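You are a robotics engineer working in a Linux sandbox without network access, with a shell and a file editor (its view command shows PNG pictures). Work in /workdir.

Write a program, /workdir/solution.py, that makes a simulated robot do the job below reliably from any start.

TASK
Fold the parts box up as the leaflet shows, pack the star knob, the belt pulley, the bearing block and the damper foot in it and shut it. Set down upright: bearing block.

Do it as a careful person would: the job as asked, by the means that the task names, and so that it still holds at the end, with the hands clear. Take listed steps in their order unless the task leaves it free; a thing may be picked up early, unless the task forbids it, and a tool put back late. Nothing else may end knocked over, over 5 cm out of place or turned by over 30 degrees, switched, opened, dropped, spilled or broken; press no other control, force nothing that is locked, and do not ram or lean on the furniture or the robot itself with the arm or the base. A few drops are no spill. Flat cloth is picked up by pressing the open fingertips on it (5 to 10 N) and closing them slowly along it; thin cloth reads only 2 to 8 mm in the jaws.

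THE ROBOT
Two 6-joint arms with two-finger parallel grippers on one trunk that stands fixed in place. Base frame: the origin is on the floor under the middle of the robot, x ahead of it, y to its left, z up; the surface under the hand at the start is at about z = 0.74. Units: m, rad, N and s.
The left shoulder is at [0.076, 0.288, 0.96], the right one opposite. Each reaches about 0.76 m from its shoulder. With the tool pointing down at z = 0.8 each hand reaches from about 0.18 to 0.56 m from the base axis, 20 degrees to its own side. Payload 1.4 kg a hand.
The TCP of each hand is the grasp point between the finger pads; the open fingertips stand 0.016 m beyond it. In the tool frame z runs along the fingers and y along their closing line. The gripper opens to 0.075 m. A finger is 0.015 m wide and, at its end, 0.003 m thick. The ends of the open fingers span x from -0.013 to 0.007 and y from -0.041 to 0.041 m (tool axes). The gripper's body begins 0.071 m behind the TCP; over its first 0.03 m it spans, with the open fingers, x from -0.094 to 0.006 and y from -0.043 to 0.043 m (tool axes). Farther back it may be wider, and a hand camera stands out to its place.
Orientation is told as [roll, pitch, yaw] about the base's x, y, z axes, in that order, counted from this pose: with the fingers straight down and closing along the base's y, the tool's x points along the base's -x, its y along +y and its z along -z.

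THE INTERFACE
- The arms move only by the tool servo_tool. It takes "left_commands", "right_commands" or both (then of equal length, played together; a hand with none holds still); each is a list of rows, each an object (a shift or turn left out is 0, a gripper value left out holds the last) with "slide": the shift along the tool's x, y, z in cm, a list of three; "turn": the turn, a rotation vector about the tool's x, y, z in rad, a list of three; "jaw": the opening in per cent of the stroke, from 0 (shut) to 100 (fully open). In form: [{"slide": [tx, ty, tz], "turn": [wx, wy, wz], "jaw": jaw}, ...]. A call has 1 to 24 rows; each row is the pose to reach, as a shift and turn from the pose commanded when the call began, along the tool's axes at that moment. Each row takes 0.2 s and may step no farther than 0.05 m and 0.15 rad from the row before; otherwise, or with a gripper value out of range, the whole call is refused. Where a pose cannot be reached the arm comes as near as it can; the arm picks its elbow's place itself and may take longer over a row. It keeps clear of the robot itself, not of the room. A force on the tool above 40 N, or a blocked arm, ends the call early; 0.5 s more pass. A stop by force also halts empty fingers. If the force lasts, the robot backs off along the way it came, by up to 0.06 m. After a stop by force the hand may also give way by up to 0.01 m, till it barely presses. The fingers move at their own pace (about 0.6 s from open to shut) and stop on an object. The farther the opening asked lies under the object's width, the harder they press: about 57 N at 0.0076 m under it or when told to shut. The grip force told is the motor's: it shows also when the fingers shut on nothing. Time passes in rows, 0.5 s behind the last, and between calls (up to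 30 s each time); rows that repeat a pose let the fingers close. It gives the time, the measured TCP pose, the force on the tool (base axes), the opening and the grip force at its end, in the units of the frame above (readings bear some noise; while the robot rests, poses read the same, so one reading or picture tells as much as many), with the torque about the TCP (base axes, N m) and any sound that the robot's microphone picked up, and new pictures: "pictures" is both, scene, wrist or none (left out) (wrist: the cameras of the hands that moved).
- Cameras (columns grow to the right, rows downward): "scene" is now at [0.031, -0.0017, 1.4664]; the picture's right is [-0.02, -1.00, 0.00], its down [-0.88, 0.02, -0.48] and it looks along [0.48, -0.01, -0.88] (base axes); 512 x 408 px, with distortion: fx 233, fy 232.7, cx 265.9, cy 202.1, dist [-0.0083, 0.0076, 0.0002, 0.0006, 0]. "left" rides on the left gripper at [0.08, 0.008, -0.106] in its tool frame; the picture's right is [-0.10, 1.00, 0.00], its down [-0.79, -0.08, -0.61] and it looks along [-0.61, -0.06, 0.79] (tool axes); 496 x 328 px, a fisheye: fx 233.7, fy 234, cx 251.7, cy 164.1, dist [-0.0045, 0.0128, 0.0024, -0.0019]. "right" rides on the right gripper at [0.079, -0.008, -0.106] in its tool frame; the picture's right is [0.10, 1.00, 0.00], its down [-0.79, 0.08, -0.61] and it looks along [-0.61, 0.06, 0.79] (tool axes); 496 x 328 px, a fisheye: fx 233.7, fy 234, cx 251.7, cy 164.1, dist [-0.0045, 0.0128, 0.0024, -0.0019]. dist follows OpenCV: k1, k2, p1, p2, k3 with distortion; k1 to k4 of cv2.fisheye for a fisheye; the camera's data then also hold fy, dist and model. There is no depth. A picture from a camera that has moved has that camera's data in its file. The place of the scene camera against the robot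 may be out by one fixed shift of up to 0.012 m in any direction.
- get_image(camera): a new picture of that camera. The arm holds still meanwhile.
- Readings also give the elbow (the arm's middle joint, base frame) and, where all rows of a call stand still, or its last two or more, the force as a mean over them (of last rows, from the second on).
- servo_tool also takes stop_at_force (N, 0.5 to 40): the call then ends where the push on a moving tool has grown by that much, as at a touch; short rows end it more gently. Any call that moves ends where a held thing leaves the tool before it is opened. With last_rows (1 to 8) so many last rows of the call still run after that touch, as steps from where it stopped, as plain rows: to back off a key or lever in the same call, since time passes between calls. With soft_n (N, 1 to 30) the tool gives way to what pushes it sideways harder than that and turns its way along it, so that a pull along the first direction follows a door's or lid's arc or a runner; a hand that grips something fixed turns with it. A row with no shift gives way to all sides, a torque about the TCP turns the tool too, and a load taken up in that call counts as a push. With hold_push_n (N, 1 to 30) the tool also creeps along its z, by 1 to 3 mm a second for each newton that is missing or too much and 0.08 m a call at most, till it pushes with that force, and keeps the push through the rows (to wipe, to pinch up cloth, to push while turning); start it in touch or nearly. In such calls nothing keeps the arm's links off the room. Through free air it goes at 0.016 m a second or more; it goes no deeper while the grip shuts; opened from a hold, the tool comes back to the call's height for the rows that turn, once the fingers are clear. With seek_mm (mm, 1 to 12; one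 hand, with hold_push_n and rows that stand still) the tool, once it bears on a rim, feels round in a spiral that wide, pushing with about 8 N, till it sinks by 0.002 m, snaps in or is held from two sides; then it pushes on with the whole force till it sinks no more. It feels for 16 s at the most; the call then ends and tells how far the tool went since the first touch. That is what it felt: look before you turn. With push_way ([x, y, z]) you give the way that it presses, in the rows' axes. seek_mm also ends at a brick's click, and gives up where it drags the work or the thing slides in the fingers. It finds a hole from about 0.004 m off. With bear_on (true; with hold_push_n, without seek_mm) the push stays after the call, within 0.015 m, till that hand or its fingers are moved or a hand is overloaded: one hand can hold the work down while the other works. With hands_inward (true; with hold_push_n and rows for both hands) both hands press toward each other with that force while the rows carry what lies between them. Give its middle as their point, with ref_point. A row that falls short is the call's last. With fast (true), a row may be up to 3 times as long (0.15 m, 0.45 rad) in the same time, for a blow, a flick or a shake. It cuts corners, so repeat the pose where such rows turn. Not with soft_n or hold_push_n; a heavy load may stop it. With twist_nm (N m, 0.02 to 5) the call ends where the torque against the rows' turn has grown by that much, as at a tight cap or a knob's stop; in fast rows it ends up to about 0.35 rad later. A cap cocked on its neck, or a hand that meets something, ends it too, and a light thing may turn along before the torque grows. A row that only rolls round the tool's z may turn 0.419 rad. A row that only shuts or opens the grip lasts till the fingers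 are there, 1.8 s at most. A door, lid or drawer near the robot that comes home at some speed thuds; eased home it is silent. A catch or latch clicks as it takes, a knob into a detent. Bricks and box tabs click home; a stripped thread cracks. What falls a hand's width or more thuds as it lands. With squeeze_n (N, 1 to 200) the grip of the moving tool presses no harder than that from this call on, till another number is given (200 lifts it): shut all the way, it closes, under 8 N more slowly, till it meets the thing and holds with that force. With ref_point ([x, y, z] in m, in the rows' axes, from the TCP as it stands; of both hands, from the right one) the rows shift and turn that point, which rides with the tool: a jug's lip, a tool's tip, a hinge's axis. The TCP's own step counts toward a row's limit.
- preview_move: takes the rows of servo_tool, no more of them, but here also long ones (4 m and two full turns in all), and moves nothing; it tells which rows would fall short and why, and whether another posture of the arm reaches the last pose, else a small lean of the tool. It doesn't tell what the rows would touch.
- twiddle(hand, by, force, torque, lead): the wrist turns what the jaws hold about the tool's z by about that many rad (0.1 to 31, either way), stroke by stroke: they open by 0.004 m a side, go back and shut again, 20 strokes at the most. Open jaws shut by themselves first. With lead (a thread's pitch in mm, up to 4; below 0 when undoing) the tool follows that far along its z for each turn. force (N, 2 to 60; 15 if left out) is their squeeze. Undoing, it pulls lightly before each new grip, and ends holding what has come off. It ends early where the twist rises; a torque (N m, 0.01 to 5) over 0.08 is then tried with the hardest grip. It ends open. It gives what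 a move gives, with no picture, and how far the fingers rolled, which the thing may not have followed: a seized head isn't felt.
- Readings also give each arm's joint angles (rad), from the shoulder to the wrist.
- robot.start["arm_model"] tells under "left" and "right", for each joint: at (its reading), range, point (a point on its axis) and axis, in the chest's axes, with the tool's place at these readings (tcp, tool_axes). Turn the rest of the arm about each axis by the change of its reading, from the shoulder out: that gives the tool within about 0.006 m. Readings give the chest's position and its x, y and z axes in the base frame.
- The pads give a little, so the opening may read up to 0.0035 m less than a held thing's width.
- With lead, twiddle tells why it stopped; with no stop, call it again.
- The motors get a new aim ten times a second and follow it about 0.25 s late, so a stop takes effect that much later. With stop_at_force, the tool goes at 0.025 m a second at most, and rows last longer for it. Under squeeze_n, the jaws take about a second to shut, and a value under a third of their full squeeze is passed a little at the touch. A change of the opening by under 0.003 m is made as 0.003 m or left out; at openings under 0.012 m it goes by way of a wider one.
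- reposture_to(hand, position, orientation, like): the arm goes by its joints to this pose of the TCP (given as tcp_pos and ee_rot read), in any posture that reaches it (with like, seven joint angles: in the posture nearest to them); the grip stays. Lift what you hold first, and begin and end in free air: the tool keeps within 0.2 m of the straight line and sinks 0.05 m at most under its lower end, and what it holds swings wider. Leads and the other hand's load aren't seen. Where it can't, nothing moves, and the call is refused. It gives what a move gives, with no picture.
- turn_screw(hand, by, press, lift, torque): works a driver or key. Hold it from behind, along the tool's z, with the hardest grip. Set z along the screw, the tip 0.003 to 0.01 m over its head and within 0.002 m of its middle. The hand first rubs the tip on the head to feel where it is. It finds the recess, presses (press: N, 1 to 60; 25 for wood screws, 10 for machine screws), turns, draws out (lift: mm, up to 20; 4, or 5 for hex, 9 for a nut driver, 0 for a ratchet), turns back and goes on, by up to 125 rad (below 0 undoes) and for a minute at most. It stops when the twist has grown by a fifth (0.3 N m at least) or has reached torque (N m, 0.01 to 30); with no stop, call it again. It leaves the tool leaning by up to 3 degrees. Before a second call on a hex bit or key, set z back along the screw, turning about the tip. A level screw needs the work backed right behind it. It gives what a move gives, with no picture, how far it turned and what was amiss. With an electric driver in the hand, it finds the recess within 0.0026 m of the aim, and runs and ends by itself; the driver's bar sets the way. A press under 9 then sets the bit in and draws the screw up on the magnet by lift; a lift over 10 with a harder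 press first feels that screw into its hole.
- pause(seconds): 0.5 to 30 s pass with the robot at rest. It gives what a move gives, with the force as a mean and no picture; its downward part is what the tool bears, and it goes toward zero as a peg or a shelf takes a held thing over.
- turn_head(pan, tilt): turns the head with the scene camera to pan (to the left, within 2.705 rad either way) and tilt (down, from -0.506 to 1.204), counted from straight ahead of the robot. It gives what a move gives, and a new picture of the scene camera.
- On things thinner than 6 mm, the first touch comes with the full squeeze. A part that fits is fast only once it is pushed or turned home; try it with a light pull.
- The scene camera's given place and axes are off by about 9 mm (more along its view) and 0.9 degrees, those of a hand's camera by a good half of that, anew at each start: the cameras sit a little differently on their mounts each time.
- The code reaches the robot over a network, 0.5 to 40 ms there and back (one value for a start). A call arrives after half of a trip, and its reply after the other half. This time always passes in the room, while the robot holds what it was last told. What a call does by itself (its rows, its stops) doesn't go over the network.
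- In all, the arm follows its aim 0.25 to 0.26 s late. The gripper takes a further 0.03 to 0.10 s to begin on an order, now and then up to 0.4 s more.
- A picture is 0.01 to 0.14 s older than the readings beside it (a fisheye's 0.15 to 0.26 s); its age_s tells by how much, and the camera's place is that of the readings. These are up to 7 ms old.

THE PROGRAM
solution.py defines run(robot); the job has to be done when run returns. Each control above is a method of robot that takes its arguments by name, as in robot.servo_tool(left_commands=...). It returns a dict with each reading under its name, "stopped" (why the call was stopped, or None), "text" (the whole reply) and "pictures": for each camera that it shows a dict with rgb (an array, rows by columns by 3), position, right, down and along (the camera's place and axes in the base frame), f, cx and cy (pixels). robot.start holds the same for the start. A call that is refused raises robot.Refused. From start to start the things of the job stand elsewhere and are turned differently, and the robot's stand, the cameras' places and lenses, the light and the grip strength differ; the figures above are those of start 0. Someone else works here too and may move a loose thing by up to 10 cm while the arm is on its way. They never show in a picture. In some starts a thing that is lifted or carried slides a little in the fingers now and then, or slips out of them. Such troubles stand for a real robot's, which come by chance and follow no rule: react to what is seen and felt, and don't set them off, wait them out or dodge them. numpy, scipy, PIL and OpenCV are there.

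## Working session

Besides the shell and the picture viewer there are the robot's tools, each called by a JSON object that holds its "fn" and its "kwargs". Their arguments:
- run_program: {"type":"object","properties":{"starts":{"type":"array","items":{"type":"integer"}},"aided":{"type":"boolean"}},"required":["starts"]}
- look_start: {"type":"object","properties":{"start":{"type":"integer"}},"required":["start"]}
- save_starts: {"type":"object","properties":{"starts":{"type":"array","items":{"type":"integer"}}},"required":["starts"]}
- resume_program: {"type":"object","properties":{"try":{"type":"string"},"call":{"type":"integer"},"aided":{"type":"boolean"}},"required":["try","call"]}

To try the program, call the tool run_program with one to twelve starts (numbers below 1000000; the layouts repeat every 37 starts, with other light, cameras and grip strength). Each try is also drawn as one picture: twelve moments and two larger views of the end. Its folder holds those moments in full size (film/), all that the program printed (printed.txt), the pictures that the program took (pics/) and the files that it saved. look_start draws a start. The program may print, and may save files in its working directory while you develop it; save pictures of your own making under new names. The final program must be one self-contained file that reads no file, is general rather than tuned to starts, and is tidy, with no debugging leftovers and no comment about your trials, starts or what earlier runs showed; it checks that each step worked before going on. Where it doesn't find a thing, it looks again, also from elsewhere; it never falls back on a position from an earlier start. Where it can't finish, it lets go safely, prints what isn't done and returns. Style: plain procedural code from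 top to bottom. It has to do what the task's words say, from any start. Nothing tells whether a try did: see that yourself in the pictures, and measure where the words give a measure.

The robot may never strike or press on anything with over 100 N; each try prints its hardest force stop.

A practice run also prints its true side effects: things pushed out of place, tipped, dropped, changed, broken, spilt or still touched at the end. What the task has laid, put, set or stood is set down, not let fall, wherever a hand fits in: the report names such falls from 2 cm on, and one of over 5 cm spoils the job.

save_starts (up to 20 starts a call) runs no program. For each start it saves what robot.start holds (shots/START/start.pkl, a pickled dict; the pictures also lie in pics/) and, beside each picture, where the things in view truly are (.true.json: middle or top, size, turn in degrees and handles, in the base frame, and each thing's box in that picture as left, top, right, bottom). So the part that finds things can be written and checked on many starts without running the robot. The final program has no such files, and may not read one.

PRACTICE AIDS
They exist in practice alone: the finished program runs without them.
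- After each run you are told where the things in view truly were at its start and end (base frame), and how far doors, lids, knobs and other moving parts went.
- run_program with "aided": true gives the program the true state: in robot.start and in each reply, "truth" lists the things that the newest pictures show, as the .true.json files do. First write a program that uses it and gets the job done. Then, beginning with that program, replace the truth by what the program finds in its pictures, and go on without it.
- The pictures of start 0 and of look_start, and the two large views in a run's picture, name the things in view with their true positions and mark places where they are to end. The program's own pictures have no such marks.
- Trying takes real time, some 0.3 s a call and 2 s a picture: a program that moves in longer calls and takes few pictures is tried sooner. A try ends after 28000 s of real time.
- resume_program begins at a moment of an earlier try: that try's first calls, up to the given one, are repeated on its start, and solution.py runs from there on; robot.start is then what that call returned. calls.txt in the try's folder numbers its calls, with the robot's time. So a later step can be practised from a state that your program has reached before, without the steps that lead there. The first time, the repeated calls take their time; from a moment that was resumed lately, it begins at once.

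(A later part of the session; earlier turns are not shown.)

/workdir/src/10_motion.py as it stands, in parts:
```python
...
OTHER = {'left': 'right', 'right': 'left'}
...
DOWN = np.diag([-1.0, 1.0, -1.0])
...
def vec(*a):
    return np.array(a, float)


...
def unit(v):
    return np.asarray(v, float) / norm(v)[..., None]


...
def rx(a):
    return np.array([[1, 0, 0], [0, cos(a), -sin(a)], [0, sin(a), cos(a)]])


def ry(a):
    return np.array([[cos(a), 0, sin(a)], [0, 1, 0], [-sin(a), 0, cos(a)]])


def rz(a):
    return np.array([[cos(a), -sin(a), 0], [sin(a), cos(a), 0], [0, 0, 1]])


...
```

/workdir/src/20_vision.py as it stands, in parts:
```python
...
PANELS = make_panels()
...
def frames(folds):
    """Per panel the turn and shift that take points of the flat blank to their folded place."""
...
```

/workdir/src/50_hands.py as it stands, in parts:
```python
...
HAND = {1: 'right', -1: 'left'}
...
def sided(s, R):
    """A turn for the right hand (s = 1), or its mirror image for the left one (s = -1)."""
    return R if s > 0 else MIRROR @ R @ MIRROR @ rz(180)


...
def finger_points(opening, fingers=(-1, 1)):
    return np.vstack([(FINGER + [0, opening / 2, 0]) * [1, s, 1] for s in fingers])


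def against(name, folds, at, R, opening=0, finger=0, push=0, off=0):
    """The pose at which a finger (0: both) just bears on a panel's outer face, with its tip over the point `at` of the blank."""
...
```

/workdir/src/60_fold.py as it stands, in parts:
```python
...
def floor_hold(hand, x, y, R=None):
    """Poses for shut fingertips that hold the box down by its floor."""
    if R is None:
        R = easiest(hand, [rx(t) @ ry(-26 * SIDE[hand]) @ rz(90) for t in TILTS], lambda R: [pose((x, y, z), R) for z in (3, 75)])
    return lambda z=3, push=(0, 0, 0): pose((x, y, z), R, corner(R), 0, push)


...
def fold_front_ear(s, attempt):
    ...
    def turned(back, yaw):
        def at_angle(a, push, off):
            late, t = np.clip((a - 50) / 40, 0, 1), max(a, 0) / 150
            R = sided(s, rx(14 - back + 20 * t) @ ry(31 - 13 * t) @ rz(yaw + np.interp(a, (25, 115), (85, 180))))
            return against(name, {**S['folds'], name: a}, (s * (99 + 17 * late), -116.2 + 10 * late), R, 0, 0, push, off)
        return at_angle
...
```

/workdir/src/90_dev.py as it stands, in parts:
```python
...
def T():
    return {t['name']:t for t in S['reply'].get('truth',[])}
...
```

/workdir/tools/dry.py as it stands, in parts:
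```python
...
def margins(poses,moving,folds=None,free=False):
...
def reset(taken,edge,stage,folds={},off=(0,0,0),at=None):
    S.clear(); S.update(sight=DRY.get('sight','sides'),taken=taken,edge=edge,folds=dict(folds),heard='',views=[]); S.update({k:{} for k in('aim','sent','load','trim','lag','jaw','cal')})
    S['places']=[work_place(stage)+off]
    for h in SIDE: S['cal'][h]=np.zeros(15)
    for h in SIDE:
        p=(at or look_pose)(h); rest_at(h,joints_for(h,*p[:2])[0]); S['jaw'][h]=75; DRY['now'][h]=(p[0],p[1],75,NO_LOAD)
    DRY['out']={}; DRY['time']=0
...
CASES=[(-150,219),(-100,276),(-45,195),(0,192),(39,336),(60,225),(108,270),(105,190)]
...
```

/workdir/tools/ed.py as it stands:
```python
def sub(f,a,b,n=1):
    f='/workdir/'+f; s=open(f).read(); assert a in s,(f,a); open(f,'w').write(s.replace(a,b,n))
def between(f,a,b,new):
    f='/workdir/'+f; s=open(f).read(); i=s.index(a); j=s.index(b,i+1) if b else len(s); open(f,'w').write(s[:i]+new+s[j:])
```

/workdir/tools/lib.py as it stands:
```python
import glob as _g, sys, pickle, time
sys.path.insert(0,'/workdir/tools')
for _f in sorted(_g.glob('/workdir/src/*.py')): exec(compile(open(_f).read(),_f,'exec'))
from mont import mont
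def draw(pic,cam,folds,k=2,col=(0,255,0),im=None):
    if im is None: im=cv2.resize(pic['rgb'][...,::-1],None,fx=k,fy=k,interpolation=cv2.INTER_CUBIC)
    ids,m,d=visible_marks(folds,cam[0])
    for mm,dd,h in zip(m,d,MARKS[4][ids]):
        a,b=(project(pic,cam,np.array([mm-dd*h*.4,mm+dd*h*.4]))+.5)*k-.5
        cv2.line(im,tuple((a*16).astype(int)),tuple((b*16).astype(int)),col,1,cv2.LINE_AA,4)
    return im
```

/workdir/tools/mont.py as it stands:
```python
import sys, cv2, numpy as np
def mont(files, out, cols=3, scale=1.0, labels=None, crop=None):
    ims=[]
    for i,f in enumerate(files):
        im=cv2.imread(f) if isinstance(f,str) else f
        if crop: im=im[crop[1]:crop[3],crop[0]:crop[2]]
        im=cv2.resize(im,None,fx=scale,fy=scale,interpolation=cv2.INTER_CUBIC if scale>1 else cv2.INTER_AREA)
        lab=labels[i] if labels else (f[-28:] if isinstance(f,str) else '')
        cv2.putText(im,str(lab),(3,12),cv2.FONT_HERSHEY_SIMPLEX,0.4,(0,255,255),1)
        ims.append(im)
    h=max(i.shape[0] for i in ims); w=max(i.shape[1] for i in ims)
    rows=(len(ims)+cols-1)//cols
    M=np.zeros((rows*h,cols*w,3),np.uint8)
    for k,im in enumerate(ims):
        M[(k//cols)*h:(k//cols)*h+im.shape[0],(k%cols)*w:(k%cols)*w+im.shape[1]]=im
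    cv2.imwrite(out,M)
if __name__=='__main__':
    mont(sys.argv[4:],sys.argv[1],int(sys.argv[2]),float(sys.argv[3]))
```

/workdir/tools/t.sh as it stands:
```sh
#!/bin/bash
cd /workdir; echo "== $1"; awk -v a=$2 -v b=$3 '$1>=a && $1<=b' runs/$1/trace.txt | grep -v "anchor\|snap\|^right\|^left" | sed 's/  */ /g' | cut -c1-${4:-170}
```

{"fn": "run_program", "kwargs": {"starts": [39,63,59,47,69,53], "aided": true}}

```text
start 39: the program ran to its end; ended at 372 s after 143 calls; force stops 0; side effects: none; picture: runs/093_start39/film.png
truly, at the start (base frame, m): parts box middle [0.272, 0.135, 0.741], turned -120.0 degrees; star knob middle [0.222, -0.07, 0.756], turned -103.0 degrees; parts box inside top [0.274, 0.134, 0.743], turned -120.0 degrees; belt pulley middle [0.206, -0.14, 0.755], turned -103.0 degrees; bearing block middle [0.318, -0.092, 0.758], turned -13.0 degrees; damper foot middle [0.302, -0.162, 0.756], turned -103.0 degrees; order tray middle [0.263, -0.116, 0.747], turned -103.0 degrees; parts box right lid wing middle [0.381, -0.043, 0.741], turned to 0.0 degrees (shut 90.0, open 0.0); parts box right back ear middle [0.297, -0.005, 0.741], turned to 0.0 degrees (shut 90.0, open 0.0); parts box back wall middle [0.353, 0.088, 0.741], turned to -0.0 degrees (shut 90.0, open 0.0); parts box left side middle [0.327, 0.228, 0.741], turned to 0.0 degrees (shut 90.0, open 0.0); parts box left back ear middle [0.407, 0.181, 0.741], turned to 0.0 degrees (shut 90.0, open 0.0); parts box right side middle [0.217, 0.042, 0.741], turned to 0.0 degrees (shut 90.0, open 0.0); parts box front wall middle [0.192, 0.182, 0.741], turned to -0.0 degrees (shut 90.0, open 0.0); parts box lid middle [0.428, 0.043, 0.741], turned to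 0.0 degrees (shut 90.0, open 0.0); parts box wall top middle [0.17, 0.195, 0.741], turned to -0.0 degrees (shut 90.0, open 0.0)
truly, at the end (base frame, m): parts box middle [0.407, 0.13, 0.742], turned -92.0 degrees; star knob middle [0.222, -0.07, 0.756], turned -103.0 degrees; parts box inside top [0.409, 0.13, 0.743], turned -92.0 degrees; belt pulley middle [0.206, -0.14, 0.755], turned -103.0 degrees; bearing block middle [0.318, -0.092, 0.758], turned -13.0 degrees; damper foot middle [0.302, -0.162, 0.756], turned -103.0 degrees; parts box right front ear middle [0.309, 0.048, 0.763], turned to 6.4 degrees (shut 90.0, open 0.0); parts box left front ear middle [0.316, 0.229, 0.763], turned to -19.8 degrees (shut 90.0, open 0.0); parts box right side middle [0.404, 0.042, 0.763], turned to 86.1 degrees (shut 90.0, open 0.0); parts box left side middle [0.409, 0.217, 0.763], turned to 87.6 degrees (shut 90.0, open 0.0); parts box front wall middle [0.314, 0.133, 0.742], turned to 0.2 degrees (shut 90.0, open 0.0); parts box wall top middle [0.289, 0.133, 0.742], turned to 0.5 degrees (shut 90.0, open 0.0); parts box inner wall middle [0.264, 0.134, 0.742], turned to 1.4 degrees (shut 90.0, open 0.0); parts box left back ear middle [0.501, 0.223, 0.763], turned to -19.8 degrees (shut 90.0, open 0.0); parts box right back ear middle [0.496, 0.034, 0.762], turned to -13.2 degrees (shut 90.0, open 0.0); order tray middle [0.263, -0.116, 0.747], turned -103.0 degrees
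truly, parts that move: parts box right lid wing turns from 90 (shut) to 0 (open) degrees: 0 at the start, 0 to 3.9 on the way, 1.4 at the end; parts box right back ear turns from 90 (shut) to 0 (open) degrees: 0 at the start, -30.5 to 0.6 on the way, -13.2 at the end; parts box back wall turns from 90 (shut) to 0 (open) degrees: -0 at the start, -0 to 10.4 on the way, 0 at the end; parts box left side turns from 90 (shut) to 0 (open) degrees: 0 at the start, 0 to 150.7 on the way, 87.6 at the end; parts box left back ear turns from 90 (shut) to 0 (open) degrees: 0 at the start, -44.6 to 0.1 on the way, -19.8 at the end; parts box right side turns from 90 (shut) to 0 (open) degrees: 0 at the start, 0 to 147.2 on the way, 86.1 at the end; parts box front wall turns from 90 (shut) to 0 (open) degrees: -0 at the start, -9.3 to 3 on the way, 0.2 at the end; parts box lid turns from 90 (shut) to 0 (open) degrees: 0 at the start, 0 to 0 on the way, 0 at the end
miss r 2; miss l 0; miss l 1; miss l 2; drag [-58  19 -14]; drag [-19   5  -1]; miss l 5; err [ 7.2 -9.7 -1.5] edge 198 taken -33
73:; 84:RS13; 95:RS18 LS12; 104:LS88 LFE-20 LBE-20; 113:RS86 RFE-13 RBE-13; 123:RFE6; 133:; 143:; FAIL 143 Trouble('right front ear did not come about') [('job', 1912), ('fold_walls', 1796), ('bring_about', 1872), ('bring_about', 1780)]

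start 63: the program ran to its end; ended at 330 s after 129 calls; force stops 0; side effects: none; picture: runs/093_start63/film.png
truly, at the start (base frame, m): parts box middle [0.417, 0.265, 0.741], turned -94.0 degrees; star knob middle [0.544, 0.052, 0.756], turned 179.0 degrees; parts box inside top [0.419, 0.265, 0.743], turned -94.0 degrees; belt pulley middle [0.472, 0.053, 0.755], turned 179.0 degrees; bearing block middle [0.542, -0.046, 0.758], turned -91.0 degrees; damper foot middle [0.47, -0.045, 0.756], turned 179.0 degrees; parts box front wall middle [0.324, 0.272, 0.741], turned to -0.0 degrees (shut 90.0, open 0.0); parts box wall top middle [0.3, 0.273, 0.741], turned to -0.0 degrees (shut 90.0, open 0.0); parts box inner wall middle [0.275, 0.275, 0.741], turned to -0.0 degrees (shut 90.0, open 0.0); parts box right front ear middle [0.314, 0.164, 0.741], turned to -0.0 degrees (shut 90.0, open 0.0); parts box left front ear middle [0.33, 0.379, 0.741], turned to -0.0 degrees (shut 90.0, open 0.0); parts box right side middle [0.41, 0.157, 0.741], turned to 0.0 degrees (shut 90.0, open 0.0); parts box left side middle [0.425, 0.373, 0.741], turned to 0.0 degrees (shut 90.0, open 0.0); parts box back wall middle [0.51, 0.258, 0.741], turned to -0.0 degrees (shut 90.0, open 0.0); parts box right back ear middle [0.502, 0.151, 0.741], turned to 0.0 degrees (shut 90.0, open 0.0); parts box left back ear middle [0.518, 0.366, 0.741], turned to 0.0 degrees (shut 90.0, open 0.0)
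truly, at the end (base frame, m): parts box middle [0.402, 0.265, 0.742], turned -92.0 degrees; parts box inside top [0.404, 0.265, 0.743], turned -92.0 degrees; belt pulley middle [0.472, 0.053, 0.755], turned 179.0 degrees; bearing block middle [0.542, -0.046, 0.758], turned -91.0 degrees; damper foot middle [0.47, -0.045, 0.756], turned 179.0 degrees; parts box right front ear middle [0.303, 0.182, 0.763], turned to 1.3 degrees (shut 90.0, open 0.0); parts box left front ear middle [0.313, 0.367, 0.763], turned to -24.1 degrees (shut 90.0, open 0.0); parts box right side middle [0.398, 0.177, 0.763], turned to 87.0 degrees (shut 90.0, open 0.0); parts box left side middle [0.406, 0.352, 0.763], turned to 88.1 degrees (shut 90.0, open 0.0); parts box wall top middle [0.284, 0.27, 0.742], turned to 0.9 degrees (shut 90.0, open 0.0); parts box front wall middle [0.309, 0.269, 0.742], turned to 0.0 degrees (shut 90.0, open 0.0); parts box inner wall middle [0.259, 0.271, 0.742], turned to 0.8 degrees (shut 90.0, open 0.0); parts box left back ear middle [0.496, 0.358, 0.763], turned to -24.2 degrees (shut 90.0, open 0.0); parts box right back ear middle [0.489, 0.166, 0.762], turned to -17.8 degrees (shut 90.0, open 0.0); parts box back wall middle [0.495, 0.261, 0.742], turned to 0.0 degrees (shut 90.0, open 0.0); order tray middle [0.507, 0.003, 0.747], turned 179.0 degrees
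truly, parts that move: parts box front wall turns from 90 (shut) to 0 (open) degrees: -0 at the start, -9.3 to 3.7 on the way, 0 at the end; parts box wall top turns from 90 (shut) to 0 (open) degrees: -0 at the start, -0 to 3 on the way, 0.9 at the end; parts box inner wall turns from 90 (shut) to 0 (open) degrees: -0 at the start, -0 to 4.2 on the way, 0.8 at the end; parts box right front ear turns from 90 (shut) to 0 (open) degrees: -0 at the start, -41.1 to 22.2 on the way, 1.3 at the end; parts box left front ear turns from 90 (shut) to 0 (open) degrees: -0 at the start, -53.8 to -0 on the way, -24.1 at the end; parts box right side turns from 90 (shut) to 0 (open) degrees: 0 at the start, 0 to 149.9 on the way, 87 at the end; parts box left side turns from 90 (shut) to 0 (open) degrees: 0 at the start, 0 to 153.4 on the way, 88.1 at the end; parts box back wall turns from 90 (shut) to 0 (open) degrees: -0 at the start, -0 to 10.7 on the way, 0 at the end
drag [1 0 1]; miss r 7; err [ 1.9 -1.8 -0.1] edge 258 taken 99
59:; 70:RS14; 81:RS18 LS12; 90:LS88 LFE-24 LBE-24; 99:RS87 RFE-18 RBE-18; 109:RFE2; 119:; 129:; FAIL 129 Trouble('right front ear did not come about') [('job', 1912), ('fold_walls', 1796), ('bring_about', 1872), ('bring_about', 1780)]

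start 59: the program ran to its end; ended at 335 s after 145 calls; force stops 0; side effects: none; picture: runs/093_start59/film.png
truly, at the start (base frame, m): parts box middle [0.263, 0.244, 0.741], turned -93.0 degrees; star knob middle [0.23, 0.017, 0.756], turned -92.0 degrees; parts box inside top [0.265, 0.244, 0.743], turned -93.0 degrees; belt pulley middle [0.228, -0.055, 0.755], turned -92.0 degrees; bearing block middle [0.328, 0.014, 0.758], turned -2.0 degrees; damper foot middle [0.326, -0.058, 0.756], turned -92.0 degrees; order tray middle [0.279, -0.021, 0.747], turned -92.0 degrees; parts box back wall middle [0.356, 0.238, 0.741], turned to -0.0 degrees (shut 90.0, open 0.0); parts box left side middle [0.27, 0.352, 0.741], turned to 0.0 degrees (shut 90.0, open 0.0); parts box left back ear middle [0.362, 0.346, 0.741], turned to 0.0 degrees (shut 90.0, open 0.0); parts box right side middle [0.257, 0.136, 0.741], turned to 0.0 degrees (shut 90.0, open 0.0); parts box right back ear middle [0.349, 0.13, 0.741], turned to 0.0 degrees (shut 90.0, open 0.0); parts box front wall middle [0.17, 0.249, 0.741], turned to -0.0 degrees (shut 90.0, open 0.0); parts box lid middle [0.444, 0.233, 0.741], turned to -0.0 degrees (shut 90.0, open 0.0); parts box wall top middle [0.145, 0.251, 0.741], turned to -0.0 degrees (shut 90.0, open 0.0); parts box left lid wing middle [0.453, 0.331, 0.741], turned to 0.0 degrees (shut 90.0, open 0.0)
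truly, at the end (base frame, m): parts box middle [0.4, 0.223, 0.742], turned -96.0 degrees; star knob middle [0.23, 0.017, 0.756], turned -92.0 degrees; parts box inside top [0.401, 0.223, 0.743], turned -96.0 degrees; belt pulley middle [0.228, -0.055, 0.755], turned -92.0 degrees; bearing block middle [0.328, 0.014, 0.758], turned -2.0 degrees; damper foot middle [0.326, -0.058, 0.756], turned -92.0 degrees; parts box right front ear middle [0.296, 0.141, 0.763], turned to -9.4 degrees (shut 90.0, open 0.0); parts box left front ear middle [0.315, 0.327, 0.762], turned to -12.9 degrees (shut 90.0, open 0.0); parts box right side middle [0.391, 0.136, 0.763], turned to 85.8 degrees (shut 90.0, open 0.0); parts box left side middle [0.409, 0.311, 0.763], turned to 85.8 degrees (shut 90.0, open 0.0); parts box front wall middle [0.307, 0.233, 0.742], turned to 0.2 degrees (shut 90.0, open 0.0); parts box wall top middle [0.282, 0.236, 0.742], turned to -0.0 degrees (shut 90.0, open 0.0); parts box inner wall middle [0.258, 0.238, 0.742], turned to -0.0 degrees (shut 90.0, open 0.0); parts box right back ear middle [0.482, 0.121, 0.762], turned to -12.8 degrees (shut 90.0, open 0.0); parts box left back ear middle [0.501, 0.307, 0.762], turned to -12.9 degrees (shut 90.0, open 0.0); order tray middle [0.279, -0.021, 0.747], turned -92.0 degrees
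truly, parts that move: parts box back wall turns from 90 (shut) to 0 (open) degrees: -0 at the start, -0 to 10.7 on the way, 0 at the end; parts box left side turns from 90 (shut) to 0 (open) degrees: 0 at the start, 0 to 147 on the way, 85.8 at the end; parts box left back ear turns from 90 (shut) to 0 (open) degrees: 0 at the start, -29.4 to 0.4 on the way, -12.9 at the end; parts box right side turns from 90 (shut) to 0 (open) degrees: 0 at the start, 0 to 147 on the way, 85.8 at the end; parts box right back ear turns from 90 (shut) to 0 (open) degrees: 0 at the start, -29.6 to 0.7 on the way, -12.8 at the end; parts box front wall turns from 90 (shut) to 0 (open) degrees: -0 at the start, -0 to 3 on the way, 0.2 at the end; parts box lid turns from 90 (shut) to 0 (open) degrees: -0 at the start, -0 to -0 on the way, 0 at the end; parts box wall top turns from 90 (shut) to 0 (open) degrees: -0 at the start, -0 to -0 on the way, -0 at the end
miss l 2; miss r 1; miss r 2; miss r 4; drag [-8  0  0]; drag [ 5 -3  0]; drag [ 2 -4  0]; miss r 7; miss l 5; err [-4.   2.5 -0.3] edge 185 taken 63
71:; 82:RS14; 93:RS18 LS12; 102:LS86 LFE-13 LBE-13; 111:RS86 RFE-13 RBE-13; right front ear: a pose was out of reach
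123:RFE-9; right front ear: a pose was out of reach
134:; right front ear: a pose was out of reach
145:; FAIL 145 Trouble('right front ear did not come about') [('job', 1912), ('fold_walls', 1796), ('bring_about', 1872), ('bring_about', 1780)]

start 47: the program ran to its end; ended at 576 s after 221 calls; force stops 0; side effects: none; picture: runs/093_start47/film.png
truly, at the start (base frame, m): parts box middle [0.412, 0.248, 0.741], turned 26.0 degrees; star knob middle [0.496, -0.042, 0.756], turned 98.0 degrees; parts box inside top [0.412, 0.25, 0.743], turned 26.0 degrees; belt pulley middle [0.485, 0.029, 0.755], turned 98.0 degrees; bearing block middle [0.399, -0.056, 0.758], turned -172.0 degrees; damper foot middle [0.388, 0.015, 0.756], turned 98.0 degrees; parts box left side middle [0.315, 0.2, 0.741], turned to 0.0 degrees (shut 90.0, open 0.0); parts box left back ear middle [0.275, 0.283, 0.741], turned to 0.0 degrees (shut 90.0, open 0.0); parts box back wall middle [0.371, 0.332, 0.741], turned to -0.0 degrees (shut 90.0, open 0.0); parts box left front ear middle [0.358, 0.115, 0.741], turned to -0.0 degrees (shut 90.0, open 0.0); parts box left lid wing middle [0.243, 0.37, 0.741], turned to 0.0 degrees (shut 90.0, open 0.0); parts box front wall middle [0.454, 0.164, 0.741], turned to -0.0 degrees (shut 90.0, open 0.0); parts box lid middle [0.332, 0.411, 0.741], turned to 0.0 degrees (shut 90.0, open 0.0); parts box wall top middle [0.465, 0.142, 0.741], turned to -0.0 degrees (shut 90.0, open 0.0); blue t-shirt middle [0.388, -0.249, 0.777], its own corners (two of the hem, then the upper outer ends) [[0.364, -0.278, 0.745], [0.375, -0.219, 0.745], [0.358, -0.16, 0.745], [0.434, -0.295, 0.745]], the middle of its top edge [0.402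, -0.222, 0.804], 19% lying open; parts box right side middle [0.509, 0.296, 0.741], turned to 0.0 degrees (shut 90.0, open 0.0)
truly, at the end (base frame, m): parts box middle [0.391, 0.23, 0.742], turned -92.0 degrees; star knob middle [0.487, -0.04, 0.756], turned 103.0 degrees; parts box inside top [0.393, 0.23, 0.743], turned -92.0 degrees; belt pulley middle [0.474, 0.03, 0.755], turned 102.0 degrees; bearing block middle [0.391, -0.061, 0.758], turned -167.0 degrees; damper foot middle [0.378, 0.01, 0.756], turned 102.0 degrees; parts box right front ear middle [0.293, 0.147, 0.763], turned to 3.8 degrees (shut 90.0, open 0.0); parts box left front ear middle [0.299, 0.327, 0.762], turned to -12.4 degrees (shut 90.0, open 0.0); parts box right side middle [0.388, 0.142, 0.763], turned to 85.8 degrees (shut 90.0, open 0.0); parts box left side middle [0.394, 0.318, 0.763], turned to 85.6 degrees (shut 90.0, open 0.0); parts box front wall middle [0.298, 0.233, 0.742], turned to 0.0 degrees (shut 90.0, open 0.0); parts box wall top middle [0.273, 0.234, 0.742], turned to 0.5 degrees (shut 90.0, open 0.0); parts box inner wall middle [0.249, 0.235, 0.742], turned to 0.7 degrees (shut 90.0, open 0.0); parts box right back ear middle [0.48, 0.134, 0.762], turned to -12.4 degrees (shut 90.0, open 0.0); parts box left back ear middle [0.486, 0.321, 0.762], turned to -12.4 degrees (shut 90.0, open 0.0); parts box back wall middle [0.484, 0.227, 0.742], turned to 0.0 degrees (shut 90.0, open 0.0)
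truly, parts that move: parts box left side turns from 90 (shut) to 0 (open) degrees: 0 at the start, 0 to 146.7 on the way, 85.6 at the end; parts box left back ear turns from 90 (shut) to 0 (open) degrees: 0 at the start, -28.1 to 0.5 on the way, -12.4 at the end; parts box back wall turns from 90 (shut) to 0 (open) degrees: -0 at the start, -0 to 10.5 on the way, 0 at the end; parts box left front ear turns from 90 (shut) to 0 (open) degrees: -0 at the start, -28.2 to -0 on the way, -12.4 at the end; parts box left lid wing turns from 90 (shut) to 0 (open) degrees: 0 at the start, 0 to 3.4 on the way, 3.4 at the end; parts box front wall turns from 90 (shut) to 0 (open) degrees: -0 at the start, -9.1 to 3.7 on the way, 0 at the end; parts box lid turns from 90 (shut) to 0 (open) degrees: 0 at the start, 0 to 0 on the way, -0 at the end; parts box wall top turns from 90 (shut) to 0 (open) degrees: -0 at the start, -0 to 3.1 on the way, 0.5 at the end
miss r 1; drag [7 5 2]; miss l 0; miss l 1; miss l 2; miss l 3; drag [ 9 51 30]; miss r 1; miss l 0; miss l 1; miss l 2; miss l 3; drag [-46  -4  29]; miss l 0; miss l 1; miss l 2; miss l 3; drag [-30 -24  17]; drag [-9 -5  2]; miss r 7; err [ 1.8 -0.1  0.1] edge 188 taken 72
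151:; 162:RS13; 173:RS18 LS12; 182:LS86 LFE-12 LBE-12; 191:RS86 RFE-12 RBE-12; 201:RFE2; 211:; 221:; FAIL 221 Trouble('right front ear did not come about') [('job', 1912), ('fold_walls', 1796), ('bring_about', 1872), ('bring_about', 1780)]

start 69: the program ran to its end; ended at 329 s after 131 calls; force stops 0; side effects: none; picture: runs/093_start69/film.png
truly, at the start (base frame, m): parts box middle [0.428, 0.115, 0.741], turned -88.0 degrees; star knob middle [0.292, -0.097, 0.756], turned -109.0 degrees; parts box inside top [0.43, 0.115, 0.743], turned -88.0 degrees; belt pulley middle [0.269, -0.165, 0.755], turned -109.0 degrees; bearing block middle [0.385, -0.129, 0.758], turned -19.0 degrees; damper foot middle [0.362, -0.197, 0.756], turned -109.0 degrees; parts box wall top middle [0.31, 0.111, 0.741], turned to -0.0 degrees (shut 90.0, open 0.0); parts box front wall middle [0.335, 0.112, 0.741], turned to -0.0 degrees (shut 90.0, open 0.0); parts box inner wall middle [0.285, 0.111, 0.741], turned to 0.0 degrees (shut 90.0, open 0.0); parts box right front ear middle [0.336, 0.004, 0.741], turned to -0.0 degrees (shut 90.0, open 0.0); parts box left front ear middle [0.33, 0.22, 0.741], turned to -0.0 degrees (shut 90.0, open 0.0); parts box right side middle [0.431, 0.007, 0.741], turned to 0.0 degrees (shut 90.0, open 0.0); parts box left side middle [0.425, 0.223, 0.741], turned to 0.0 degrees (shut 90.0, open 0.0); order tray middle [0.328, -0.147, 0.747], turned -109.0 degrees; parts box back wall middle [0.521, 0.117, 0.741], turned to -0.0 degrees (shut 90.0, open 0.0); parts box right back ear middle [0.523, 0.009, 0.741], turned to 0.0 degrees (shut 90.0, open 0.0)
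truly, at the end (base frame, m): parts box middle [0.421, 0.111, 0.742], turned -89.0 degrees; star knob middle [0.292, -0.097, 0.756], turned -109.0 degrees; parts box inside top [0.423, 0.111, 0.743], turned -89.0 degrees; belt pulley middle [0.269, -0.165, 0.755], turned -109.0 degrees; bearing block middle [0.385, -0.129, 0.758], turned -19.0 degrees; damper foot middle [0.362, -0.197, 0.756], turned -109.0 degrees; parts box right front ear middle [0.327, 0.023, 0.763], turned to 2.0 degrees (shut 90.0, open 0.0); parts box left front ear middle [0.325, 0.204, 0.762], turned to -12.7 degrees (shut 90.0, open 0.0); parts box left side middle [0.42, 0.199, 0.763], turned to 85.7 degrees (shut 90.0, open 0.0); parts box right side middle [0.422, 0.023, 0.763], turned to 86.2 degrees (shut 90.0, open 0.0); parts box front wall middle [0.328, 0.11, 0.742], turned to 0.0 degrees (shut 90.0, open 0.0); parts box wall top middle [0.303, 0.11, 0.742], turned to 0.6 degrees (shut 90.0, open 0.0); parts box inner wall middle [0.279, 0.109, 0.742], turned to 0.7 degrees (shut 90.0, open 0.0); parts box left back ear middle [0.512, 0.205, 0.762], turned to -12.7 degrees (shut 90.0, open 0.0); parts box right back ear middle [0.514, 0.018, 0.762], turned to -14.0 degrees (shut 90.0, open 0.0); order tray middle [0.328, -0.147, 0.747], turned -109.0 degrees
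truly, parts that move: parts box wall top turns from 90 (shut) to 0 (open) degrees: -0 at the start, -0 to 3.6 on the way, 0.6 at the end; parts box front wall turns from 90 (shut) to 0 (open) degrees: -0 at the start, -9.7 to 2.1 on the way, 0 at the end; parts box inner wall turns from 90 (shut) to 0 (open) degrees: 0 at the start, 0 to 4 on the way, 0.7 at the end; parts box right front ear turns from 90 (shut) to 0 (open) degrees: -0 at the start, -33 to 22.8 on the way, 2 at the end; parts box left front ear turns from 90 (shut) to 0 (open) degrees: -0 at the start, -29.1 to -0 on the way, -12.7 at the end; parts box right side turns from 90 (shut) to 0 (open) degrees: 0 at the start, 0 to 147.8 on the way, 86.2 at the end; parts box left side turns from 90 (shut) to 0 (open) degrees: 0 at the start, 0 to 146.9 on the way, 85.7 at the end; parts box back wall turns from 90 (shut) to 0 (open) degrees: -0 at the start, -0 to 9.8 on the way, -0 at the end
drag [ 2 10  3]; err [-1.7 -7.5 -1.7] edge 183 taken -60
61:; 72:RS8; 83:RS13 LS12; 92:LS86 LFE-13 LBE-13; 101:RS86 RFE-14 RBE-14; 111:RFE1; 121:; 131:; FAIL 131 Trouble('right front ear did not come about') [('job', 1912), ('fold_walls', 1796), ('bring_about', 1872), ('bring_about', 1780)]

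start 53: the program ran to its end; ended at 329 s after 129 calls; force stops 0; side effects: none; picture: runs/093_start53/film.png
truly, at the start (base frame, m): parts box middle [0.382, 0.118, 0.741], turned -110.0 degrees; star knob middle [0.29, -0.195, 0.756], turned 65.0 degrees; parts box inside top [0.383, 0.117, 0.743], turned -110.0 degrees; belt pulley middle [0.32, -0.129, 0.755], turned 65.0 degrees; bearing block middle [0.201, -0.154, 0.758], turned 155.0 degrees; damper foot middle [0.231, -0.088, 0.756], turned 65.0 degrees; parts box right front ear middle [0.255, 0.048, 0.741], turned to -0.0 degrees (shut 90.0, open 0.0); parts box right side middle [0.345, 0.016, 0.741], turned to 0.0 degrees (shut 90.0, open 0.0); parts box front wall middle [0.294, 0.149, 0.741], turned to -0.0 degrees (shut 90.0, open 0.0); parts box wall top middle [0.27, 0.158, 0.741], turned to -0.0 degrees (shut 90.0, open 0.0); parts box inner wall middle [0.247, 0.166, 0.741], turned to 0.0 degrees (shut 90.0, open 0.0); parts box right back ear middle [0.432, -0.015, 0.741], turned to 0.0 degrees (shut 90.0, open 0.0); order tray middle [0.26, -0.141, 0.747], turned 65.0 degrees; parts box back wall middle [0.469, 0.086, 0.741], turned to -0.0 degrees (shut 90.0, open 0.0); parts box left front ear middle [0.329, 0.252, 0.741], turned to -0.0 degrees (shut 90.0, open 0.0); parts box left side middle [0.418, 0.219, 0.741], turned to 0.0 degrees (shut 90.0, open 0.0)
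truly, at the end (base frame, m): parts box middle [0.419, 0.126, 0.742], turned -94.0 degrees; star knob middle [0.29, -0.195, 0.756], turned 65.0 degrees; parts box inside top [0.42, 0.126, 0.743], turned -94.0 degrees; belt pulley middle [0.32, -0.129, 0.755], turned 65.0 degrees; bearing block middle [0.201, -0.154, 0.758], turned 155.0 degrees; damper foot middle [0.231, -0.088, 0.756], turned 65.0 degrees; parts box right front ear middle [0.317, 0.047, 0.763], turned to 2.1 degrees (shut 90.0, open 0.0); parts box left front ear middle [0.331, 0.227, 0.762], turned to -12.0 degrees (shut 90.0, open 0.0); parts box right side middle [0.412, 0.039, 0.763], turned to 87.7 degrees (shut 90.0, open 0.0); parts box left side middle [0.425, 0.214, 0.763], turned to 85.3 degrees (shut 90.0, open 0.0); parts box front wall middle [0.326, 0.133, 0.742], turned to 0.4 degrees (shut 90.0, open 0.0); parts box wall top middle [0.301, 0.135, 0.742], turned to 1.0 degrees (shut 90.0, open 0.0); parts box inner wall middle [0.276, 0.137, 0.743], turned to 1.4 degrees (shut 90.0, open 0.0); parts box right back ear middle [0.502, 0.024, 0.763], turned to -19.7 degrees (shut 90.0, open 0.0); parts box left back ear middle [0.517, 0.212, 0.762], turned to -12.0 degrees (shut 90.0, open 0.0); parts box back wall middle [0.512, 0.119, 0.742], turned to -0.0 degrees (shut 90.0, open 0.0)
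truly, parts that move: parts box right front ear turns from 90 (shut) to 0 (open) degrees: -0 at the start, -46.4 to 24.4 on the way, 2.1 at the end; parts box right side turns from 90 (shut) to 0 (open) degrees: 0 at the start, 0 to 151.2 on the way, 87.7 at the end; parts box front wall turns from 90 (shut) to 0 (open) degrees: -0 at the start, -9.7 to 2.9 on the way, 0.4 at the end; parts box wall top turns from 90 (shut) to 0 (open) degrees: -0 at the start, -0 to 3.7 on the way, 1 at the end; parts box inner wall turns from 90 (shut) to 0 (open) degrees: 0 at the start, 0 to 3.9 on the way, 1.4 at the end; parts box right back ear turns from 90 (shut) to 0 (open) degrees: 0 at the start, -46.3 to 0.7 on the way, -19.7 at the end; parts box back wall turns from 90 (shut) to 0 (open) degrees: -0 at the start, -0 to 10.7 on the way, -0 at the end; parts box left front ear turns from 90 (shut) to 0 (open) degrees: -0 at the start, -27.9 to -0 on the way, -12 at the end
drag [2 4 0]; miss l 5; err [-8.6 -3.2 -0.4] edge 187 taken -42
59:; 70:RS14; 81:RS18 LS12; 90:LS85 LFE-12 LBE-12; 99:RS88 RFE-20 RBE-20; 109:RFE2; 119:; 129:; FAIL 129 Trouble('right front ear did not come about') [('job', 1912), ('fold_walls', 1796), ('bring_about', 1872), ('bring_about', 1780)]
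```

```bash
cd /workdir; tools/t.sh 093_start69 102 111 | cut -c1-200; tools/t.sh 093_start59 112 118 | cut -c1-330; tools/t.sh 082_start32 99 106 | cut -c1-200; grep -n "late, t" -A3 runs/082_start32/solution.py 2>/dev/null; ls runs/082_start32
```

```text
== 093_start69
102 travel<fold_front_ear:14 L[-28,31,10] e-1,-2,1 F0,1,2 g0 R[124,-103,86] e-2,1,-0 F-1,2,0 g0 
103 fold_front_ear:15 L[-28,31,3] e-2,-3,-2 F-2,-1,14 g0 
104 travel<sweep_ear:3 R[124,-103,11] e-3,1,2 F0,1,2 g0 
105 sweep_ear:4 R[50,-75,33] e26,-15,-11 F5,-2,1 g0 RS110 RFE22 FW-7 WT2 IW3 BW2 t2 
106 sweep_ear:4 R[63,-39,33] e26,-21,-11 F3,-7,10 g0 RS115 FW-9 t2 
107 sweep_ear:5 RFE20 t2 
108 sweep_ear:6 R[52,-96,91] e-2,0,1 F1,0,-2 g0 RS86 RFE1 FW-0 IW1 BW0 
109 fold_front_ear:17 L[-28,31,70] e1,0,2 F0,0,-1 g0 
110 travel<look:3 L[-68,-86,151] e-1,1,2 F0,1,0 g75 R[68,-86,151] e-1,0,0 F0,0,1 g75 
== 093_start59
112 travel<fold_front_ear:14 L[-28,31,12] e-1,0,1 F-1,-1,2 g0 R[123,-104,86] e-1,0,-0 F-2,2,-2 g0 
113 fold_front_ear:15 L[-28,31,5] e-2,-2,-2 F-4,0,18 g0 
114 travel<sweep_ear:3 R[123,-104,11] e-1,-2,-0 F0,0,2 g0 
115 sweep_ear:4 R[51,-74,34] e44,-41,-19 F2,-1,1 g0 RFE-6 REACH , -0.1341, 1.1521]
116 jaws<let_go:6 L[-29,29,3] e0,0,-0 F-5,-1,20 g0 R[95,-116,15] e0,0,0 F2,-1,-0 g0 
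117 let_go:9 L[-51,17,74] e-1,-4,-9 F-1,2,-2 g0 R[120,-117,85] e-1,-1,-0 F-2,1,-1 g0 RFE-9 box d-1,-2,0 
== 082_start32
99 travel<fold_front_ear:14 L[-28,31,10] e2,-1,-0 F-1,0,2 g0 R[124,-104,83] e-1,-3,-0 F-1,2,-1 g0 
100 fold_front_ear:15 L[-28,31,3] e1,-2,-2 F-4,2,17 g0 
101 travel<sweep_ear:3 R[124,-104,8] e1,-1,1 F-1,1,0 g0 
102 sweep_ear:4 R[64,-39,33] e1,-3,-2 F-1,-1,0 g0 RS78 RFE143 
103 sweep_ear:5 
104 sweep_ear:6 R[51,-92,90] e-1,-3,-0 F2,-1,-1 g0 RFE84 
105 fold_front_ear:17 L[-28,31,70] e3,0,-1 F0,1,-2 g0 
106 travel<look:1 L[-65,-25,143] e1,-1,-2 F0,0,-1 g75 R[65,-25,143] e-2,-1,-1 F2,-3,-2 g75 
1126:            late, t = np.clip((a - 50) / 40, 0, 1), max(a, 0) / 150
1127-            R = sided(s, rx(14 - back + 20 * t) @ ry(31 - 13 * t) @ rz(128 + yaw + 52 * t))
1128-            return against(name, {**S['folds'], name: a}, (s * (96 + 20 * late), -116.2 + 10 * late), R, 0, 0, push, off)
1129-        return at_angle
calls.txt
film
film.png
pics
printed.txt
rec.pkl
solution.py
trace.txt
```

```bash
cd /workdir; for r in 080_start12 080_start2 080_start22 080_start26 081_start10 081_start12 081_start2 081_start22 081_start26 081_start32 082_start10 082_start16 082_start2 082_start22 082_start26 082_start32; do echo "$r: $(grep -E 'sweep_ear:(3|4|6)' runs/$r/trace.txt | grep -E '\[-?[0-9]+,-' | sed -E 's/travel<sweep_ear:3 /|/; s/sweep_ear:[46] //; s/ g0//; s/^[0-9]+ //; s/F[-0-9,]+ //' | grep -v ',9[0-9]\] ' | tr '\n' ' ' | cut -c1-420)"; done; for r in 080_start2 081_start2 082_start2; do grep -n "late, t" -A2 runs/$r/solution.py | tail -2; done
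```

```text
080_start12: |R[121,-106,7] e0,0,2      R[54,-45,35] e2,-3,-2 RS88 RFE142     |L[-124,-104,8] e0,1,-1      L[-54,-45,34] e0,-2,-2 LS93 LFE146     
080_start2: |R[123,-105,8] e2,0,3      R[53,-46,34] e3,-4,-1 RFE139     |L[-123,-104,8] e0,-1,-0      L[-53,-46,34] e-1,-2,-1 LS88 LFE142     
080_start22: |R[123,-105,8] e-2,-1,3      R[53,-46,34] e4,-3,1 RFE140     |L[-122,-106,2] e0,0,1      L[-63,-43,38] e0,-1,0 LS85 LFE147     
080_start26: |R[122,-105,8] e-2,2,-0      R[53,-46,34] e0,-3,-1 RS88 RFE140     |L[-123,-104,8] e1,-3,1      L[-53,-46,34] e0,-2,-0 LFE140     
081_start10: |R[128,-99,9] e2,-1,1      R[50,-47,33] e3,-5,-1 RS89 RFE134     R[52,-97,89] e2,-3,0 RS88 RFE78     |L[-133,-88,11] e0,0,-1      L[-44,-58,31] e1,-4,1 LS92 LFE115     L[-47,-48,31] e4,-14,-0      L[-51,-97,87] e1,2,-1 LFE68     |L[-57,-108,12] e3,0,1      L[-49,-43,30] e5,-22,-1 LFE113     L[-51,-97,86] e2,1,-0 LFE68     |L[-57,-108,12] e2,0,0      L[-49,-43,30] e6,-20,1 LFE111     L[-51,-97,86] e-1,-1,1 LFE68     
081_start12: |R[130,-96,10] e0,1,0      R[47,-52,32] e2,-3,-2 RS91 RFE130     R[49,-47,32] e2,-3,-1 RFE140     R[52,-97,88] e-1,1,1 RS89 RFE82     |L[-131,-93,10] e0,1,-1      L[-48,-51,32] e-3,-7,-1 LS92 LFE129     L[-51,-46,32] e-1,-10,-1 LFE134     L[-52,-99,88] e0,1,0 LS89 LFE79     
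081_start2: |R[128,-99,9] e-1,0,-1      R[50,-47,33] e1,-4,-3 RS93 RFE141     R[52,-97,89] e-2,1,-1 RS88 RFE83     |L[-127,-100,9] e-1,-1,2      L[-50,-47,33] e-1,-1,0 LS90 LFE139     L[-52,-97,89] e-1,1,1 LS87 LFE81     
081_start22: |R[131,-93,10] e-2,0,2      R[47,-52,32] e1,-4,-2 RS91 RFE132     R[49,-47,32] e0,-5,-2 RS92 RFE140     R[52,-97,88] e-2,-3,-1 RS89 RFE82     |L[-135,-83,14] e0,-1,-0      L[-42,-62,28] e-2,-5,1 LS92 LFE107     L[-48,-46,28] e3,-21,0      L[-50,-97,85] e-1,1,1 LFE63     |L[-61,-112,11] e0,2,0      L[-48,-47,30] e1,-23,-0 LFE105     L[-52,-99,86] e-1,1,2 LFE63     |L[-60,-111,10] e-2,2,-1      L[-46,-48,30] e1,-27,-2 
081_start26: |R[133,-88,13] e-2,3,3      R[42,-59,29] e3,-4,-1 RFE117     R[46,-48,29] e3,-8,-1 RFE132     R[50,-97,86] e-1,0,2 RFE77     |L[-134,-88,12] e2,1,-0      L[-44,-58,30] e-1,-1,0 LFE122     L[-47,-48,31] e0,-6,-0 LS93 LFE129     L[-51,-97,87] e1,1,1 LS91 LFE76     |L[-56,-107,16] e0,1,-0      L[-49,-43,30] e4,-19,0 LFE114     L[-51,-97,86] e-1,1,1 RS91 LFE76     |L[-56,-107,16] e1,0,0      L[-49,-43,30] e4,-21,-1 LFE11
081_start32: |R[133,-88,13] e0,0,0      R[42,-58,29] e5,-10,-1 RFE107     R[47,-47,29] e4,-12,-1 RFE127     R[51,-99,86] e-2,-1,1 RFE74     |R[58,-111,16] e0,-2,1      R[53,-41,30] e2,-10,-1 RFE141     R[51,-99,86] e-1,0,1 RFE84     |L[-128,-99,9] e0,0,1      L[-54,-45,33] e0,-2,-2 LS92 LFE144     L[-52,-97,89] e1,2,2 LS88 LFE84     
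082_start10: |R[128,-102,8] e1,-3,1      R[64,-38,33] e-1,-2,-1 RS79 RFE144     |L[-125,-103,8] e-4,4,0      L[-64,-39,33] e-14,-20,-10 LS112 LFE20 FW-7 WT2 IW3 BW2 box d4,7,3 t2    |L[-121,-110,8] e-3,-1,-2      L[-64,-38,33] e-1,1,-0 LS76 LFE143     
082_start16: |R[130,-94,11] e-1,2,-2      R[55,-46,31] e1,-1,-3 RS87 RFE129     R[61,-39,31] e1,-1,-3 RS84 RFE144     R[50,-91,87] e0,1,-3 RFE85     |L[-125,-103,8] e2,1,-1      L[-63,-39,33] e-1,-2,-2 LS78 LFE144     
082_start2: |R[128,-101,8] e-2,0,0      R[64,-38,33] e0,-2,-0 RS80 RFE143     |L[-125,-103,8] e-2,0,-2      L[-64,-39,33] e-2,-2,-2 LS77 LFE145     
082_start22: |R[128,-102,8] e1,-2,-2      R[64,-38,33] e27,-19,-11 RS113 RFE22 FW-8 WT3 IW4 BW2  t2    |R[119,-112,9] e0,0,-1      R[64,-38,33] e0,-1,-1 RS78 RFE146     |L[-125,-104,7] e1,-1,-1      L[-64,-39,33] e-2,-5,-2 LS77 LFE141     
082_start26: |R[124,-104,8] e1,1,0      R[64,-39,33] e0,1,-1 RS79 RFE146     |L[-123,-104,8] e-1,4,2      L[-63,-39,33] e0,-1,-1 LS80 LFE144     
082_start32: |R[124,-104,8] e1,-1,1      R[64,-39,33] e1,-3,-2 RS78 RFE143     |L[-128,-97,10] e2,-2,-1      L[-58,-43,32] e0,-4,-1 LS80 LFE133     L[-61,-39,32] e-1,-4,-2 LS78 LFE139     L[-50,-92,88] e1,0,-0 LFE82     
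1127-            R = sided(s, rx(14 - back + 20 * t) @ ry(31 - 13 * t) @ rz(128 + yaw + 52 * t))
1128-            return against(name, {**S['folds'], name: a}, (s * (96 + 20 * late), -116.2 + 10 * late), R, 0, 0, push, off)
```

```bash
cd /workdir; cat > /tmp/t.py <<'EOF'
exec(open('/workdir/tools/lib.py').read())
def contact(R,a,side=90,at=(96,-116.2)):
    Rp,t=frames({'right side':side,'right front ear':a})['right front ear']
    P=(finger_points(0)-vec(0,0,16))@(R@DOWN).T@Rp+vec(*at,0)
    o=np.array(PANELS['right front ear'][3],float); way,d=unit(np.roll(o,-1,0)-o),P[:,None,:2]-o
    P=P[(way[:,0]*d[...,1]-way[:,1]*d[...,0]>0).all(1)]
    k=P[:,2].argmax(); hi=P[P[:,0]>at[0]+22]
    return P[k,0]-86.5,-68.2-P[k,1],P[k,2]-hi[:,2].max()
for name,f in (('old',lambda a,t:rx(14+20*t)@ry(31-13*t)@rz(128+52*t)),('edit',lambda a,t:rx(14+20*t)@ry(31-13*t)@rz(np.interp(a,(25,115),(85,180)))),
   ('new',lambda a,t:rx(14+20*t)@ry(31-13*t)@rz(np.interp(a,(0,50,125),(75,55,180)))),('new2',lambda a,t:rx(14+20*t)@ry(31-13*t)@rz(np.interp(a,(0,50,125),(65,65,180))))):
    print(name,*['%d:h%.0f r%.0f m%.0f |'%(a,*contact(f(a,max(a,0)/150),a)) for a in (-15,0,10,20,30,40,50,60,70,80,90,110,130,150)])
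EOF
python /tmp/t.py
```

```text
old -15:h39 r38 m0 | 0:h39 r40 m0 | 10:h37 r44 m0 | 20:h35 r48 m0 | 30:h40 r37 m0 | 40:h36 r42 m0 | 50:h34 r46 m0 | 60:h33 r50 m0 | 70:h30 r53 m1 | 80:h26 r55 m2 | 90:h14 r53 m1 | 110:h8 r43 m1 | 130:h41 r30 m0 | 150:h40 r34 m0 |
edit -15:h10 r53 m8 | 0:h10 r54 m7 | 10:h12 r42 m4 | 20:h12 r42 m1 | 30:h40 r30 m0 | 40:h39 r38 m0 | 50:h39 r38 m0 | 60:h39 r38 m0 | 70:h34 r46 m0 | 80:h33 r52 m0 | 90:h24 r55 m1 | 110:h8 r44 m2 | 130:h40 r32 m0 | 150:h40 r34 m0 |
new -15:h10 r52 m9 | 0:h10 r53 m8 | 10:h10 r54 m7 | 20:h11 r41 m6 | 30:h11 r41 m4 | 40:h11 r42 m2 | 50:h41 r14 m0 | 60:h39 r28 m0 | 70:h40 r32 m0 | 80:h41 r35 m0 | 90:h34 r48 m0 | 110:h7 r43 m1 | 130:h40 r32 m0 | 150:h40 r34 m0 |
new2 -15:h11 r52 m8 | 0:h11 r53 m8 | 10:h11 r53 m8 | 20:h11 r54 m7 | 30:h12 r42 m4 | 40:h12 r42 m1 | 50:h40 r20 m0 | 60:h39 r33 m0 | 70:h41 r35 m0 | 80:h38 r39 m0 | 90:h34 r49 m0 | 110:h7 r43 m1 | 130:h40 r32 m0 | 150:h40 r34 m0 |
```

```bash
cd /workdir; cat > /tmp/e.py <<'EOF'
exec(open('/workdir/tools/ed.py').read())
sub('src/60_fold.py',"ry(31 - 13 * t) @ rz(yaw + np.interp(a, (25, 115), (85, 180))))","ry(35 - 17 * t) @ rz(yaw + np.interp(a, (0, 45, 125), (75, 62, 180))))")
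sub('src/60_fold.py',"(s * (99 + 17 * late)","(s * (96 + 20 * late)")
EOF
python /tmp/e.py; python tools/dry.py re le; sed -i "s/('new2',lambda a,t:rx(14+20\*t)@ry(31-13\*t)@rz(np.interp(a,(0,50,125),(65,65,180))))/('new2',lambda a,t:rx(14+20*t)@ry(35-17*t)@rz(np.interp(a,(0,45,125),(75,62,180))))/" /tmp/t.py; python /tmp/t.py | tail -1; grep -A3 "^115" runs/093_start59/trace.txt | head -5 | cut -c1-300
```

```text
re 28s rtray@80 -45:3 0:3 39:3 60:3 108:3 105:3 | rplate@81 60:3 108:1 105:1
le 28s lplate@81 60:2 108:0 105:0 | rreach@0 108:-1 | lq6@81 108:3 105:4 | rreach@104 105:1
new2 -15:h11 r52 m11 | 0:h11 r54 m9 | 10:h11 r54 m9 | 20:h12 r41 m6 | 30:h12 r42 m4 | 40:h12 r42 m1 | 50:h39 r22 m0 | 60:h40 r34 m0 | 70:h40 r27 m0 | 80:h38 r40 m0 | 90:h34 r49 m0 | 110:h7 r43 m1 | 130:h40 r32 m0 | 150:h40 r34 m0 |
115 sweep_ear:4 R[51,-74,34] e44,-41,-19 F2,-1,1 g0 RFE-6    REACH , -0.1341, 1.1521]
right hand out of reach, approached as far as the arm can: row 5 (row 5: the arm would meet the robot's body; short by 0.009 m and 0.017 rad)
right joints allow a turn about the too
116 jaws<let_go:6 L[-29,29,3] e0,0,-0 F-5,-1,20 g0 R[95,-116,15] e0,0,0 F2,-1,-0 g0     
```

```bash
cd /workdir; cat > /tmp/t.py <<'EOF'
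import sys; sys.argv=['x']
exec(open('/workdir/tools/dry.py').read().split("if __name__")[0])
def contact(R,a,side=88,at=(96,-116.2)):
    Rp,t=frames({'right side':side,'right front ear':a})['right front ear']
    P=(finger_points(0)-vec(0,0,16))@(R@DOWN).T@Rp+vec(*at,0)
    o=np.array(PANELS['right front ear'][3],float); way,d=unit(np.roll(o,-1,0)-o),P[:,None,:2]-o
    P=P[(way[:,0]*d[...,1]-way[:,1]*d[...,0]>0).all(1)]
    return P[P[:,0]<at[0]+6][:,2].max()-P[P[:,0]>at[0]+22][:,2].max()
import itertools
res=[]
for t0,p0,p1,o0 in itertools.product((2,8,14),(45,60,75),(35,48,62),(31,36)):
    f=lambda a:rx(t0+(34-t0)*max(a,0)/150)@ry(o0-(o0-18)*max(a,0)/150)@rz(np.interp(a,(0,42,125),(p0,p1,180)))
    cm=min(contact(f(a),a) for a in (0,15,30,38))
    if cm<1.5: continue
    worst={}
    for s in (1,-1):
        for c in (CASES[0],CASES[3],CASES[5],CASES[6]):
            reset(*c,'flat',F2,(0,0,-3)); h=HAND[s]; name=h+' front ear'
            for a in (-25,0,20,42,60,80,100):
                late=np.clip((a-50)/40,0,1)
                p=against(name,{**F2,name:a},(s*(96+20*late),-116.2+10*late),sided(s,f(a)),0,0,1,0)
                m=margins({h:p,OTHER[h]:floor_hold(OTHER[h],-28*s,25)()},[h])
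                for k,v in m.items(): worst[k]=min(worst.get(k,99),v)
    w=sorted((round(v),k) for k,v in worst.items())[:4]
    res.append((w,(t0,p0,p1,o0),round(cm,1)))
for r in sorted(res,key=lambda r:-r[0][0][0])[:12]: print(r)
EOF
python /tmp/t.py
```

```text
([(-7, 'rplate'), (-5, 'rtray'), (1, 'lplate'), (19, 'rq6')], (2, 60, 48, 31), np.float64(4.2))
([(-7, 'rq6'), (-2, 'rtray'), (1, 'rplate'), (6, 'lplate')], (2, 75, 35, 36), np.float64(5.1))
([(-7, 'rplate'), (1, 'lplate'), (6, 'rtray'), (19, 'rq6')], (2, 75, 48, 31), np.float64(3.6))
([(-7, 'rplate'), (-6, 'rq6'), (-1, 'lplate'), (-1, 'rtray')], (8, 60, 35, 31), np.float64(5.2))
([(-7, 'rplate'), (-6, 'rq6'), (-1, 'lplate'), (6, 'rtray')], (8, 75, 35, 31), np.float64(5.1))
([(-8, 'rq6'), (-5, 'rtray'), (2, 'rplate'), (7, 'lplate')], (2, 60, 35, 31), np.float64(4.2))
([(-8, 'rq6'), (2, 'rplate'), (6, 'rtray'), (7, 'lplate')], (2, 75, 35, 31), np.float64(4.2))
([(-8, 'rplate'), (0, 'rtray'), (2, 'lplate'), (20, 'rq6')], (2, 75, 48, 36), np.float64(4.6))
([(-8, 'rplate'), (-7, 'rtray'), (-5, 'rq6'), (-1, 'lplate')], (8, 60, 35, 36), np.float64(6.1))
([(-8, 'rplate'), (-5, 'rq6'), (-2, 'rtray'), (-1, 'lplate')], (8, 75, 35, 36), np.float64(6.1))
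([(-11, 'rtray'), (-7, 'rplate'), (-6, 'rq6'), (-1, 'lplate')], (8, 45, 35, 31), np.float64(5.2))
([(-12, 'rtray'), (-7, 'rq6'), (1, 'rplate'), (6, 'lplate')], (2, 60, 35, 36), np.float64(5.2))
```

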